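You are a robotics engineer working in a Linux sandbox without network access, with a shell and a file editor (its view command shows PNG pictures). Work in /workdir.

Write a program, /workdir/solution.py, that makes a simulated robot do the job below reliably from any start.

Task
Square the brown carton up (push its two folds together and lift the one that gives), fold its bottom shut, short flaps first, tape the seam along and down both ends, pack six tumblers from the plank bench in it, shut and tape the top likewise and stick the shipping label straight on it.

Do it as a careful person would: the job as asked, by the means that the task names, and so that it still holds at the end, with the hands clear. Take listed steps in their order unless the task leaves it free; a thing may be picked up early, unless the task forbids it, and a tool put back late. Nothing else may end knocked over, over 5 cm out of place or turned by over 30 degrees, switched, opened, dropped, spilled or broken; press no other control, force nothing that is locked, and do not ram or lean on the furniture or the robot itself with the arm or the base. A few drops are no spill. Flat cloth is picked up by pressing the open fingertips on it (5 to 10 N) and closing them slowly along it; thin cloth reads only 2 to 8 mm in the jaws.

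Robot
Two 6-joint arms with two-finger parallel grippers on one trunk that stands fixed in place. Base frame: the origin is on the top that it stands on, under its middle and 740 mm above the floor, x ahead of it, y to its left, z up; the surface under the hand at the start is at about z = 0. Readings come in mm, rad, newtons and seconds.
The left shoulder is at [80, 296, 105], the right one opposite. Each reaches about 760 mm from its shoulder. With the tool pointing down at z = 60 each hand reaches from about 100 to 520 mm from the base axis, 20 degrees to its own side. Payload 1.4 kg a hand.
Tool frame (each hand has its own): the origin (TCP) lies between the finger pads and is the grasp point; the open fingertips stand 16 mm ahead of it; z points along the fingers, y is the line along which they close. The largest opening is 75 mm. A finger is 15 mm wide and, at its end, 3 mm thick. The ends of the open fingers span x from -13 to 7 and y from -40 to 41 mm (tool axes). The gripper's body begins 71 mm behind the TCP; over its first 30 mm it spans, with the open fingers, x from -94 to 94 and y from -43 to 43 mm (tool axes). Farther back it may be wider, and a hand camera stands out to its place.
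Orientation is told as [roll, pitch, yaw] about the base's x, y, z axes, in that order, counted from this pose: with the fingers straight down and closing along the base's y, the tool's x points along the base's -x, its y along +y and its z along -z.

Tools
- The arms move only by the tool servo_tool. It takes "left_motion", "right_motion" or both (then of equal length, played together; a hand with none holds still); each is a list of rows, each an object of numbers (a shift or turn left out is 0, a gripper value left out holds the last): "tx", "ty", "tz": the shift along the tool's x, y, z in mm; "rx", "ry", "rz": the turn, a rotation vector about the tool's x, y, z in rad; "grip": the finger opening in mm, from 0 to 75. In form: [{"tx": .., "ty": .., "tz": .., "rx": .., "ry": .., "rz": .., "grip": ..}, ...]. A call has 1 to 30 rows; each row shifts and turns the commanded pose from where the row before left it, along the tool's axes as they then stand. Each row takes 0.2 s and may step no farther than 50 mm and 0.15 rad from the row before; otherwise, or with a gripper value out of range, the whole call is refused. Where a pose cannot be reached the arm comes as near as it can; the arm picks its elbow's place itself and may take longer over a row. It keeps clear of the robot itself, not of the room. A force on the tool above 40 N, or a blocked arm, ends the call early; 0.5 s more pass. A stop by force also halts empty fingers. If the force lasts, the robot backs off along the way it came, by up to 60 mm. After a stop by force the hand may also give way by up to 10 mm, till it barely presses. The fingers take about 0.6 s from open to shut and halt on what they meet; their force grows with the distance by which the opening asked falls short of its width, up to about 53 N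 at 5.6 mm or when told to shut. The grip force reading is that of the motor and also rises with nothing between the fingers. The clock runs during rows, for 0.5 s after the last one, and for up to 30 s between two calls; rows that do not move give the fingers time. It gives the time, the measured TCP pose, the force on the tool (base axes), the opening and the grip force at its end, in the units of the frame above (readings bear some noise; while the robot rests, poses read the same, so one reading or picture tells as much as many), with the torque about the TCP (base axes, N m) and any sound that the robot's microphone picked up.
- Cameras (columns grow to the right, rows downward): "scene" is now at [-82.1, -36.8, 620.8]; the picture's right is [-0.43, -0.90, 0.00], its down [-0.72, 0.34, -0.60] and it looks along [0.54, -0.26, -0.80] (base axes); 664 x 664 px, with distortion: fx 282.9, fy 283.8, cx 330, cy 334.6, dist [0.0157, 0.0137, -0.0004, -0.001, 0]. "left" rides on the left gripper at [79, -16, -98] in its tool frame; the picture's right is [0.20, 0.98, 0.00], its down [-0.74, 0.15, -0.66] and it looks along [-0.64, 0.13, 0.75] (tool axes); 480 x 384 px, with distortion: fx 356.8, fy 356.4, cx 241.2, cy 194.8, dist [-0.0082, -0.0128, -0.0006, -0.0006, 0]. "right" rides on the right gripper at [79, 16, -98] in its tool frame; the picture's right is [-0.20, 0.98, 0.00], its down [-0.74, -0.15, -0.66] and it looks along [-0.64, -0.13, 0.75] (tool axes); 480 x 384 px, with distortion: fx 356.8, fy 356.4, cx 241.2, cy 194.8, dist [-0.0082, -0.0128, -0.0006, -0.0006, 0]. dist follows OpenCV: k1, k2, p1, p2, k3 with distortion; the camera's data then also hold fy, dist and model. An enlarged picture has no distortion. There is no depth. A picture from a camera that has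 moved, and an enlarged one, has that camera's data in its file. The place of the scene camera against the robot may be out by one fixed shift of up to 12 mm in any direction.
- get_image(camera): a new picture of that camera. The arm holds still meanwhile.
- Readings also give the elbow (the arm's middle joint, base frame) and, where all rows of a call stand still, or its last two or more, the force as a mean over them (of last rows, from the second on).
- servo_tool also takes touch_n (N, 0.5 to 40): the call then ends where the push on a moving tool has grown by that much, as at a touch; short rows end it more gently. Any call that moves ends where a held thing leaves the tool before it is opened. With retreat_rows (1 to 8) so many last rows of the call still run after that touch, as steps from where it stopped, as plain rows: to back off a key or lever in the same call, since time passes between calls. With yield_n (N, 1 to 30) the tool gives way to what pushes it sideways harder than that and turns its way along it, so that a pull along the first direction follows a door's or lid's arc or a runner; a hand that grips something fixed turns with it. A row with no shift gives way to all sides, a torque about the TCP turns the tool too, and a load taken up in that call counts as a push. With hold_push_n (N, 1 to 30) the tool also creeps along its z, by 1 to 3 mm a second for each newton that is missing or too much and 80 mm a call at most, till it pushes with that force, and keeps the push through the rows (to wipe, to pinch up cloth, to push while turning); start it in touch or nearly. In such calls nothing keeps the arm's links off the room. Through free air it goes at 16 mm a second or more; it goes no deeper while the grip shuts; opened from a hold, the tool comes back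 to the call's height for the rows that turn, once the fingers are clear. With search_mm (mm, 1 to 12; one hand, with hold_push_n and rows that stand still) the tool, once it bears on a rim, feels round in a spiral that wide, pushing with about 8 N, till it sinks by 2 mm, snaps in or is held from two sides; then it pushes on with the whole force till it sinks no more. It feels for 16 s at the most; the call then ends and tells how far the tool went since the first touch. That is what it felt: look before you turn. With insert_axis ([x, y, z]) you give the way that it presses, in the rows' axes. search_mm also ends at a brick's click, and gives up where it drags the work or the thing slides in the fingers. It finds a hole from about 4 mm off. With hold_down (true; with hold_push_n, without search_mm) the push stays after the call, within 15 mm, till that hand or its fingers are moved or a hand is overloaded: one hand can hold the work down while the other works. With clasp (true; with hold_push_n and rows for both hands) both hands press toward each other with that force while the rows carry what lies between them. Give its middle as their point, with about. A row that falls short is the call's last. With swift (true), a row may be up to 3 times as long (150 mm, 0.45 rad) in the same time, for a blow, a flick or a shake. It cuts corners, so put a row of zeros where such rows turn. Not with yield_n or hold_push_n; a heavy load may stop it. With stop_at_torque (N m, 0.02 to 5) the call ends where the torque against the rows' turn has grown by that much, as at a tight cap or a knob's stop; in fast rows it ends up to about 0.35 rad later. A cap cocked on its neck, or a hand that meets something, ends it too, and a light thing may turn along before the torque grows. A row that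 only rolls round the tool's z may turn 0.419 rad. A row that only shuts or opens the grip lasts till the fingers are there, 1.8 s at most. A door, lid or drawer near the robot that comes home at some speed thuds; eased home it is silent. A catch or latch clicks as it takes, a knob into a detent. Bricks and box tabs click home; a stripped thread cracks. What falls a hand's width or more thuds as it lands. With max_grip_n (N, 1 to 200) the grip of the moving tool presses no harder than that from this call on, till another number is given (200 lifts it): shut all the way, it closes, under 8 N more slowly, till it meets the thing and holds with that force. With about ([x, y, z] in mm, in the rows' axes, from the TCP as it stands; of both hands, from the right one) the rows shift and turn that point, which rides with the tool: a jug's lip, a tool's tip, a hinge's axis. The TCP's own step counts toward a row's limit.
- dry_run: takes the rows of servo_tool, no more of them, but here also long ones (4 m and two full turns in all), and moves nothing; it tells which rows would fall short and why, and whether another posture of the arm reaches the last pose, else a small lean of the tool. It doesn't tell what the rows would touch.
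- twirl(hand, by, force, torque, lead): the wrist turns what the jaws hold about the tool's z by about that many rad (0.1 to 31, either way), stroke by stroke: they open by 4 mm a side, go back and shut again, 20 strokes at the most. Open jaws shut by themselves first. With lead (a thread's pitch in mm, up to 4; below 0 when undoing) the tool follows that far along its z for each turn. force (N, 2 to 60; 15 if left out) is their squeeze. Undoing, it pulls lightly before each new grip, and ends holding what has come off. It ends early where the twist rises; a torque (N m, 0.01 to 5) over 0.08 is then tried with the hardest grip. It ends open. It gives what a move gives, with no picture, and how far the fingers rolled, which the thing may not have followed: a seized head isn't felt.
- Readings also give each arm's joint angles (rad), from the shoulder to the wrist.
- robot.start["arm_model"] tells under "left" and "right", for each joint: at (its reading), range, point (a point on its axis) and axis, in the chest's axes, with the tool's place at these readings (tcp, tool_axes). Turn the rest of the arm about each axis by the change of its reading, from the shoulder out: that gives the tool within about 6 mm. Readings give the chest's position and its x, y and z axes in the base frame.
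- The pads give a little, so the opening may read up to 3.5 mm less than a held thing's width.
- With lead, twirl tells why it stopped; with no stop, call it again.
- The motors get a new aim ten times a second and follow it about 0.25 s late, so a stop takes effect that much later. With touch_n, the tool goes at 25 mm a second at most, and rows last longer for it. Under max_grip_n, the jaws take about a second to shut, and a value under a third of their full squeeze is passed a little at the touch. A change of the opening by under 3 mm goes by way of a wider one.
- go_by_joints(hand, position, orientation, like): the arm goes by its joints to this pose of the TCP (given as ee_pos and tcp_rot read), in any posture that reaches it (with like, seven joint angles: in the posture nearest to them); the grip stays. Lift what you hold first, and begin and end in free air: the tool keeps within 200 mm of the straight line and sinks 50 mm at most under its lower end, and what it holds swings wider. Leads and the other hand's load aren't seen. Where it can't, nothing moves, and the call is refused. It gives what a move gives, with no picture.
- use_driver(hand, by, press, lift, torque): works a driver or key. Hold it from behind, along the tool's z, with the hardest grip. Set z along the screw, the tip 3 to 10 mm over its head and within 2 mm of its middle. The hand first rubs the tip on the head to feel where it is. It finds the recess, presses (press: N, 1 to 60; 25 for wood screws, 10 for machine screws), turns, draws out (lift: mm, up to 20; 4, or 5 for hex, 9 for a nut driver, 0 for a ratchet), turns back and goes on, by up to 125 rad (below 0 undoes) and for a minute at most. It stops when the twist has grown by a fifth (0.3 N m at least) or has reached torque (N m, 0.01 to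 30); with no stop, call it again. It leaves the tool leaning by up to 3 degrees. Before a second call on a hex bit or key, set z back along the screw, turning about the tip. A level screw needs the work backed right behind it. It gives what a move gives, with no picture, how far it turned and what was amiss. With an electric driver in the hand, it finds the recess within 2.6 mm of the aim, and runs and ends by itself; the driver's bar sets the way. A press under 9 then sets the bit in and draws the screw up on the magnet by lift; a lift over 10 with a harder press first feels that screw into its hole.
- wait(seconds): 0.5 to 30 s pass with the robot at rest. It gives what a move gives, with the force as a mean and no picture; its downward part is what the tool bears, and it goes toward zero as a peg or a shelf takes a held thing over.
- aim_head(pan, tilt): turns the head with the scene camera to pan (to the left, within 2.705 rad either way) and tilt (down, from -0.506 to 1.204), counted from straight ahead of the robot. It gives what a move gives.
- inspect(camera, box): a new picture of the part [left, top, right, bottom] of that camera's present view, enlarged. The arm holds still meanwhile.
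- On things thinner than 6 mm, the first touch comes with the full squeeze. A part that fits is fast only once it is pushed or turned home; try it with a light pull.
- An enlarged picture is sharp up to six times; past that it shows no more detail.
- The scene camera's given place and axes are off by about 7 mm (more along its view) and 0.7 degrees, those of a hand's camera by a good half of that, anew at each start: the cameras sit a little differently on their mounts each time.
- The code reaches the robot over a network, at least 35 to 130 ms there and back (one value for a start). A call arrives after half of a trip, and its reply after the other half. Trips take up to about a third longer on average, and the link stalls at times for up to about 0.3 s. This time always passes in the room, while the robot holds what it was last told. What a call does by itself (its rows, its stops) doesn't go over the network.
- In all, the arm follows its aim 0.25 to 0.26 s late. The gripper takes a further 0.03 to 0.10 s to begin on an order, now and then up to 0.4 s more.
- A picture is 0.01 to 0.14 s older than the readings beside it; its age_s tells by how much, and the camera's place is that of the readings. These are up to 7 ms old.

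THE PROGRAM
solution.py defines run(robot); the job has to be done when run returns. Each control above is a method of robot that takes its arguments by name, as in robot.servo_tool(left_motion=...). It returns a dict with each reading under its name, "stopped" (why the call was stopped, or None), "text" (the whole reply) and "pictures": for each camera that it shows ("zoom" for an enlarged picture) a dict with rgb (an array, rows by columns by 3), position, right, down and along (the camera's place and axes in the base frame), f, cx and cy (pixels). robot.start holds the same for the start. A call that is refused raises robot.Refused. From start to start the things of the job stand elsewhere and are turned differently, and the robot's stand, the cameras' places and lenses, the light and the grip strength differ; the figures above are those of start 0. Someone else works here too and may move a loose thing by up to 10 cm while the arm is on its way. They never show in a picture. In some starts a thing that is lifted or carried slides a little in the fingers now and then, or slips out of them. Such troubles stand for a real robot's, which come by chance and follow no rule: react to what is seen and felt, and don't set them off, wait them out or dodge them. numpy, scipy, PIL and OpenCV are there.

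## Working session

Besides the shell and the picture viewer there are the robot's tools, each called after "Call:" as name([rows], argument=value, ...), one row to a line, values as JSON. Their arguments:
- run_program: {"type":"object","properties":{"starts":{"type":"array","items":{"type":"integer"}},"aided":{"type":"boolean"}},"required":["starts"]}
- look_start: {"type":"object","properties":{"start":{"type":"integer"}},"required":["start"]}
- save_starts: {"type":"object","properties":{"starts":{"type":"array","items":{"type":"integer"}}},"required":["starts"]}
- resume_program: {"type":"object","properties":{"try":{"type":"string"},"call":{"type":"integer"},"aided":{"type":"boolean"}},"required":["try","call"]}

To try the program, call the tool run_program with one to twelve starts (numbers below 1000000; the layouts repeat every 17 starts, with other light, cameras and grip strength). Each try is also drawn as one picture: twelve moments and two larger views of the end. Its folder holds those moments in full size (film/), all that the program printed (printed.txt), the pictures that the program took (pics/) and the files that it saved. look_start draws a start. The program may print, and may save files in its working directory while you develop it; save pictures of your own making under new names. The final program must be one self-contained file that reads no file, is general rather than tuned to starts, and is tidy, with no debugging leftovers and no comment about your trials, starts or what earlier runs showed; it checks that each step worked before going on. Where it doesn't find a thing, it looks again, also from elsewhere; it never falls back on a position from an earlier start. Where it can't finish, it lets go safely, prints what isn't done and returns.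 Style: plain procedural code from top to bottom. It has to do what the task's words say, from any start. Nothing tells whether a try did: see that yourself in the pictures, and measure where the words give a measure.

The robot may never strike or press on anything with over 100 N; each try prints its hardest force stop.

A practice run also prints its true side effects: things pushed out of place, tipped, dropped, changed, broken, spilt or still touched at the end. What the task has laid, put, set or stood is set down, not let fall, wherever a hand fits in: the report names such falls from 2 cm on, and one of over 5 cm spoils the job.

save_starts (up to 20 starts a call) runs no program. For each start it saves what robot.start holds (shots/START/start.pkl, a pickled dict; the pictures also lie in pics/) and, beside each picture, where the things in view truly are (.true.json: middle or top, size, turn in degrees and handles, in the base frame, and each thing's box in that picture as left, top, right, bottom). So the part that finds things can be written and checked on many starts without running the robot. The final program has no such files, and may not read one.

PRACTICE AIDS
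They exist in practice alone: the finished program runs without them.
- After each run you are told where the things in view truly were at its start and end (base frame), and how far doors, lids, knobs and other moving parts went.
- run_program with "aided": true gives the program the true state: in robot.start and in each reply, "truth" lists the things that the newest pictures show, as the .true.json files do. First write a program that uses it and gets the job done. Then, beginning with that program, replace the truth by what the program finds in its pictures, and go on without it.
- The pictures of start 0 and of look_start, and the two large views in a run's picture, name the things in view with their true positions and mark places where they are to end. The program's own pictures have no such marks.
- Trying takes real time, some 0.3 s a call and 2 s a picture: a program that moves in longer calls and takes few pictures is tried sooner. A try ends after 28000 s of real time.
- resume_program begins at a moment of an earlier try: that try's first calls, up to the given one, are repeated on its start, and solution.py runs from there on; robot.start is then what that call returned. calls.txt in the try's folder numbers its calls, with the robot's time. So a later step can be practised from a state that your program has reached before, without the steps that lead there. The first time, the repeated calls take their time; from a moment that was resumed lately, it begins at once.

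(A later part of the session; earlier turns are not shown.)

```bash
cd /workdir && ls && wc -l src/*.py
```

```text
__pycache__
b
build.py
calib0.py
calib1.py
cam.py
dd
dev.py
dev_old.py
devlib.py
dry.py
dry_old.py
e.py
e_full.py
kin.py
layouts.pkl
mont.py
mot.py
o
pickcal.py
pics
plan.py
runs
sheet.py
shots
solution.py
src
src_old
start0
sub.py
t.py
t2.py
v
woods.pkl
   161 src/a_kin.py
   234 src/b_move.py
   179 src/b_room.py
   110 src/c_cam.py
    90 src/d_cal.py
   380 src/e_see.py
    85 src/e_see2.py
   201 src/f_look.py
   150 src/g_shift.py
   252 src/h_tumbler.py
   160 src/i_turn.py
   109 src/j_flaps.py
   273 src/k_tape.py
   113 src/l_label.py
   269 src/z_job.py
  2766 total
```

```bash
cd /workdir && cat src/k_tape.py
```

```text
# ---------------------------------------------------------------- taping

PALM, PALM_PUSH = vec(7, 0, 10), 13.0
GUN_GRIP = pose((25, 0, -2), np.diag([1.0, -1, -1]) @ ry(0.17))
GUN_OUTLINE = np.vstack([ring_of(radius, centre + z * Z, count) for z in (-26, 26)
                         for centre, radius, count in ((ROLL, ROLL_RADIUS, 10), (ROLLER, 12, 4), (vec(219, -9, 0), 3, 1))]
                        + [(u, 0, z) for u in (-64, 0) for z in (-16, 16)])
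GUN_PARTS, GUN_OPENING, GUN_BALANCE = ('gun', 'handle'), 48, vec(105, 10, 0)


def gun_grasp_room(gun):
    grasp = gun @ GUN_GRIP
    return roomiest('right', [[grasp, raised('right', grasp, 100)]], GUN_OPENING, GUN_PARTS)[0]


def confirm_gun():
    """Finds the gun's handle in the right hand's camera, close to where it was."""
    gun = STATE['gun']
    seen, _ = fit_gun(view := look('right'), gun)
    values, inside = sample(view, apply(seen, level_grid(-50, 45, -5, 5, 4, 14)), red_parts(view).astype(np.float32))
    red = values[inside].mean() if inside.any() else 0
    offset = apply(inverse(gun) @ seen, GUN_GRIP[:3, 3]) - GUN_GRIP[:3, 3]
    print('confirm gun', round(red, 2), offset.round(1), np.degrees(apart(seen, gun)[1]).round(1))  # DEV
    if red < 0.5 or np.linalg.norm(offset) > 14 or apart(seen, gun)[1] > 0.1:
        raise Trouble('the tape gun has been moved')
    return shifted(gun, gun[:3, :3] @ offset)


def gun_dragged(gun, spot, shift):
    """Where the gun ends when one spot of it is taken along by that shift: it swings till its weight trails."""
    for _ in range(10):
        swung = 1.2e-4 * np.cross(gun[:3, :3] @ (spot - GUN_BALANCE), shift / 10)[2]
        gun = shifted(gun @ pose(spot, rz(swung)) @ pose(-spot), shift / 10)
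    return gun


def tip_drag(spots):
    """Poses for the shut fingertips on these spots, as steep as the reach allows: their pads grip only when steep."""
    way = []
    for spot in spots:
        poses = (fingers_at(spot, leaning(bearing(spot), tilt), DRAG_TIP) for tilt in np.arange(0.3, 0.81, 0.05))
        way.append(next((T for T in poses if reach_margin('right', T) > 0.07 and true_joints('right', T)[2] > 0.75), None))
        if way[-1] is None:
            return None
    return [raised('right', way[0], 50), *way, raised('right', way[-1], 50)], 0, DRAG_TIP


def edge_drag(spots):
    """Poses for the hand on its side, which reaches farther: the upper finger's pad on these spots near the edge of the
    gun's roll, the lower finger before the roll."""
    point = vec(1.5, 27, 16)
    way = [fingers_at(spot, leaning(bearing(spot), 0.98) @ rz(np.pi / 2), point) for spot in spots]
    if all(reach_margin('right', T) > 0.07 and true_joints('right', T)[2] > 0.55 for T in way):
        return [shifted(way[0], rz(bearing(spots[0])) @ (-30, 0, 18)), *way, shifted(way[-1], rz(bearing(spots[-1])) @ (-20, 0, 50))], 54, point
    return None


def drag_gun(goal):
    """Slides the gun a stretch toward the goal, pressing on that spot of its roll which lets it swing the right way."""
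    gun, options = STATE['gun'], []
    whole, outward = apply(goal, GUN_BALANCE) - apply(gun, GUN_BALANCE), rz(bearing(apply(gun, ROLL)) - yaw_of(gun))[:, 0]
    holds = [(tip_drag, off, (np.linalg.norm(off - 6 * outward) / 15) ** 4) for off in patch(-30, 30, -30, 30, 6) if off @ off < 900]
    holds += [(edge_drag, -inside * outward, inside) for inside in (25, 30, 35)]
    for share, (poses, off, risk) in itertools.product((1, 0.85, 0.7, 0.5), holds):
        spot, shift = ROLL + off + 26 * Z, share * whole * min(1, 160 / np.linalg.norm(whole))
        end = gun_dragged(gun, spot, shift)
        miss = np.linalg.norm(apply(end, GUN_BALANCE) - apply(goal, GUN_BALANCE)) + 100 * apart(end, goal)[1]
        options.append((miss + risk, poses, np.linspace(apply(gun, spot), apply(end, spot), 2 + int(np.linalg.norm(shift) / 30)), end))
    for _, poses, spots, end in sorted(options, key=lambda option: option[0]):
        plan = poses(spots)
        if plan and roomiest('right', [plan[0]], plan[1], GUN_PARTS)[0] > 2:
            print('drag gun', poses.__name__, (apply(inverse(gun), spots[0]) - ROLL).round(), (spots[-1] - spots[0]).round(), end[:2, 3].round(), np.degrees(yaw_of(end)).round())  # DEV
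            drag(*plan, 8, 3.6, lambda: None)
            note_gun(end)
            return see_gun()
    raise Trouble('the tape gun is out of reach')


def draw_gun_near():
    """Slides the gun over the bench till the hand can grip it from above."""
    def on_bench(T):
        grid, free = STATE['wood']
        return apart(T, STATE['homes']['gun'])[0] < 45 or free.ravel()[np.linalg.norm(grid - apply(T, 60 * X), axis=2).argmin()] > 60

    for _ in range(6):
        gun = STATE['gun']
        if gun_grasp_room(gun) > 17:
            return
        boxes = [box for name, box in STATE['solids'].items() if name not in GUN_PARTS] + WORK_ZONE
        goals = (shifted(gun, shift) @ place(0, 0, turn) for turn in (0, -15, 15) for shift in patch(-480, 60, -150, 480, 30))
        goals = sorted((T for T in goals if 165 < base_distance('right', T[:3, 3]) < 410), key=lambda T: np.dot(apart(T, gun), (1, 150)))
        goal = next((T for T in goals if on_bench(T) and sweep_room(frames_along([gun, T], 60), GUN_OUTLINE, boxes) > 20
                     and gun_grasp_room(T) > 22), None)
        if goal is None:
            break
        print('gun goal', goal[:2, 3], np.degrees(yaw_of(goal)))  # DEV
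        drag_gun(goal)
    if gun_grasp_room(STATE['gun']) < 3:
        raise Trouble('the tape gun cannot be brought within reach')


def note_gun_grip(grip):
    STATE['gun grip'] = grip
    STATE['held']['right'] = apply(inverse(grip), GUN_OUTLINE)
    STATE['load']['right'] = (3.6, apply(inverse(grip), GUN_BALANCE))


def take_gun():
    see_gun()
    draw_gun_near()
    travel({'right': GUN_OPENING}, right=raised('right', STATE['gun'] @ GUN_GRIP, 80))
    gun = confirm_gun()
    grasp = gun @ GUN_GRIP
    move(step=15, right=shifted(grasp, 30 * Z))
    steer('right', grasp, within=2.5)
    if not 17 < set_grip('right', 0, max_grip_n=200) < 27:
        set_grip('right', GUN_OPENING)
        raise Trouble('the fingers have missed the tape gun')
    held = inverse(gun) @ where('right')
    STATE['holding']['right'] = ('gun', gun, None)
    note_gun_grip(pose((held[0, 3], 0, held[2, 3]), np.diag([1.0, -1, -1]) @ ry(np.arcsin(held[0, 2]))))
    for part in GUN_PARTS:
        del STATE['solids'][part]
    move(step=15, right=[shifted(grasp, 30 * Z), raised('right', grasp, 100)])


def put_gun_down():
    gun = STATE['holding']['right'][1]
    spot = gun @ STATE['gun grip']
    travel(right=raised('right', spot, 100))
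    move(step=15, right=shifted(spot, 25 * Z))
    lead = steer('right', shifted(spot, 10 * Z), within=3)
    move(step=5, right=shifted(spot, lead - 4 * Z))
    STATE['load']['right'] = (0, None)
    move(step=5, right=shifted(spot, lead))
    let_go('right', GUN_OPENING)
    note_gun(gun)
    move(step=20, right=[shifted(spot, 30 * Z), raised('right', spot, 80)])


def tape_end_in(view, gun):
    """How far along and across the gun the tape round its roller lies from where it should, and how surely."""
    sight = apply(inverse(gun), view['T'][:3, 3]) - ROLLER
    rim = ROLLER + 12 * unit(np.cross(Z, sight)) * np.sign(-sight[1])
    grid = level_grid(-60, 45, -70, 70, 0.5) @ rx(np.pi / 2).T
    shares = cv2.morphologyEx(tape_shares(view, apply(gun, rim + grid)), cv2.MORPH_CLOSE, np.ones((25, 1)))
    tape = np.zeros((121, 129), np.float32)
    tape[36:], tape[60:, 16:-16], tape[36:60, 16:-16] = -1, 1, -1
    scores = cv2.filter2D(shares - 0.5, -1, tape / np.abs(tape).sum())
    return grid[scores > scores.max() - 0.005].mean(0), scores.max()


def true_up_gun():
    """Sees how the gun has slid and swung in the fingers, and allows for it."""
    grip = STATE['gun grip']
    gun = where('right') @ inverse(grip)
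    (along, _, sideways), score = tape_end_in(look_at(corners(gun, (170, 290), (-44,), (-70, 70))), gun)
    print('gun along, sideways', along.round(1), sideways.round(1), score.round(2))  # DEV
    if score < 0.25 or abs(along) > 30:
        raise Trouble('the tape gun is not in the hand as it should be')
    note_gun_grip(pose(grip[:3, 3] - along * X, ry(sideways / 190) @ grip[:3, :3]))


def gun_pose(carton, along, z, slope):
    """The gun with its roller that far along the seam toward the robot, its handle raised by slope (degrees)."""
    c, s = np.cos(np.radians(slope)), np.sin(np.radians(slope))
    return carton @ fingers_at((-along, 0, z), np.array([[c, s, 0], [0, 0, -1], [-s, c, 0]]), ROLLER) @ STATE['gun grip']


def palm_spot(top, spots, opening):
    """The roomiest of these (x, y, lean, yaw) for laying the left hand's fingers on the carton, straight edges down."""
    ways = ([STATE['carton'] @ on_wall(vec(x, y, top + 4), rz(yaw) @ -Y, 0 * Z, lean)] for x, y, lean, yaw in spots)
    margin, way = roomiest('left', ways, opening, ['carton'], extra=lambda T: pushing_room('left', T, -PALM_PUSH * Z, opening))
    print('palm', margin)  # DEV
    return way[0]


def tape_seam(shut, depth):
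    """The left hand holds the flaps shut; the gun rolls up the far end, along the seam and down the near end, that deep
    on both. Tells whether it laid one unbroken strip and cut it off."""
    top, forward, sideways = shut['height'] + 47.5, STATE['carton'][:3, 0], STATE['carton'][:3, 1]
    offset = np.zeros(3)

    def roller():
        return apply(inverse(STATE['gun grip']), ROLLER)

    def reached():
        return tip_in(STATE['carton'], 'right', roller()) - top * Z

    def roll(*stations):
        """Each station: along, height over the top, slope, and the pushes toward the robot and down."""
        carton = STATE['carton'] @ pose(offset)
        move(step=7, turn=0.06, right=[pushing('right', gun_pose(carton, along, top + z, slope), -onward * forward - down * Z, roller())
                                       for along, z, slope, onward, down in stations])
        offset[1] = np.clip(offset[1] - 0.6 * reached()[1], -15, 15)
        print('   roll', stations[-1], reached().round(), offset.round(), STATE['reading'].get('heard') or '')  # DEV
        return str(STATE['reading'].get('heard'))

    def roll_on_top(along, slope):
        heard = roll((along, 12, slope, 1, 5.3))
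        if along + reached()[0] > 22:
            raise Trouble('the roller is caught')
        offset[0] = np.clip(offset[0] - 0.5 * (along + reached()[0]), -12, 12)
        offset[2] = np.clip(reached()[2] - 12, -12, 12)
        return heard

    def press(T, down, z=0, back=0):
        return pushing('left', shifted(T, z * Z + back * sideways), -down * Z, PALM if T is across else TIP)

    across = palm_spot(top, [(-44, -22, 0.1 if top > 130 else 0.17, -0.4)], 50)
    travel({'left': 50}, left=shifted(across, 75 * Z))
    confirm_carton()
    move(step=10, left=[press(across, 1, z=45), press(across, 1, z=22, back=7), press(across, 1, z=10, back=9),
                        press(across, 4, back=9), press(across, 7, back=9)])
    lean_on('left', 2 * forward - PALM_PUSH * Z, PALM)
    view, bare = carton_view(STATE['carton'], shut, 20), shut | {'taped': False}
    carton, support, skew = fit_skewed(view, bare, fit_carton(view, bare, STATE['carton'], 16, 0.08)[0])
    DEV_CARTON(carton, [support, skew])  # DEV
    if support < 0.55:
        raise Trouble('the flaps do not lie shut under the hand')
    note_carton(carton, STATE['shape'], skew)
    STATE['solids']['carton'] = solid(carton, (-105, 105), (-75, 75), (0, top))
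    beside = palm_spot(top, [(10, 55, lean, yaw) for yaw in (-0.5, -0.7, -0.3) for lean in (0.5, 0.65)], 10)
    travel(right=gun_pose(carton, -130, top + 40, 88))
    true_up_gun()
    for push in (5.5, 7.5, None):
        if push is None:
            roll((-130, 40, 88, 0, 0))
            raise Trouble('the tape does not take on the far end')
        roll((-130, -depth, 88, 0, 0))
        heard = roll((-116, -depth, 88, 0, 0), (-116, -depth, 88, 1.5, -0.5), (-116, -depth, 88, 3, -1), (-116, -depth, 88, push, -1))
        heard += roll((-116, -25, 88, push, -0.5))
        middle = roll((-116, -4, 88, push, -0.5))
        if 'rip' in heard + middle:
            break
        roll((-130, -4, 88, 0, 0))
    middle += roll((-116, -4, 88, 1.5, 0))
    offset[0] = np.clip(reached()[0] - 114, -6, 6)
    middle += roll((-116, 8, 88, 1.5, -1))
    for hop in (20, 28, 36):
        middle += roll((-112, hop, 88, 0.5, -1), (-94, hop, 88, 0, 0))
        if reached()[0] < 102:
            break
    middle += roll((-94, 12, 88, 0.5, 3)) + roll_on_top(-88, 88) + roll_on_top(-48, 88)
    snap()  # DEV
    move(step=12, left=[press(across, 2, back=9), press(across, 0, z=20)])
    move(step=12, grips={'left': 10}, left=[press(beside, 0, z=25), press(beside, 4), press(beside, 7)])
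    lean_on('left', -PALM_PUSH * Z)
    for station in ((-10, 70), (35, 55), (70, 42), (92, 35)):
        middle += roll_on_top(*station)
    middle += roll((102, 12, 30, 1, 4.5), (112, 12, 30, 1, 1), (128, 8, 30, 0, 0))
    offset[[0, 2]] = 0, offset[2] / 2
    middle += roll((128, -15, 30, 0, 0))
    lean_on('left', -2 * forward - PALM_PUSH * Z)
    middle += roll((116, -15, 30, -3, 0.5), (116, -15, 30, -6, 0.7), (116, -27, 30, -6, 0.7))
    roll((116, -depth, 30, -6, 0.7))
    snap()  # DEV
    down = reached()[2] < 14 - depth
    cut = any('snap' in roll((116, -depth, slope, -4, 0)) for slope in (42, 52, 62))
    roll((135, -depth, 50, 0, 0), (145, 30, 55, 0, 0))
    move(step=15, left=[press(beside, 2), press(beside, 0, z=60)])
    return down and cut and 'rip' in middle and 'snap' not in middle


def tape_shows():
    """Whether the last picture of the carton shows tape all along the seam and down the near end."""
    top = STATE['shape']['height'] + 48
    lines = ([(x, y, top) for x in range(-96, 97, 6) for y in (-12, 12)], [(-104, y, top - z) for z in range(6, 33, 4) for y in (-12, 12)])
    shares = [tape_shares(STATE['carton view'], apply(STATE['carton'], [line])).mean() for line in lines]
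    print('tape shows', shares)  # DEV
    return shares[0] > 0.9 and shares[1] > 0.8
```

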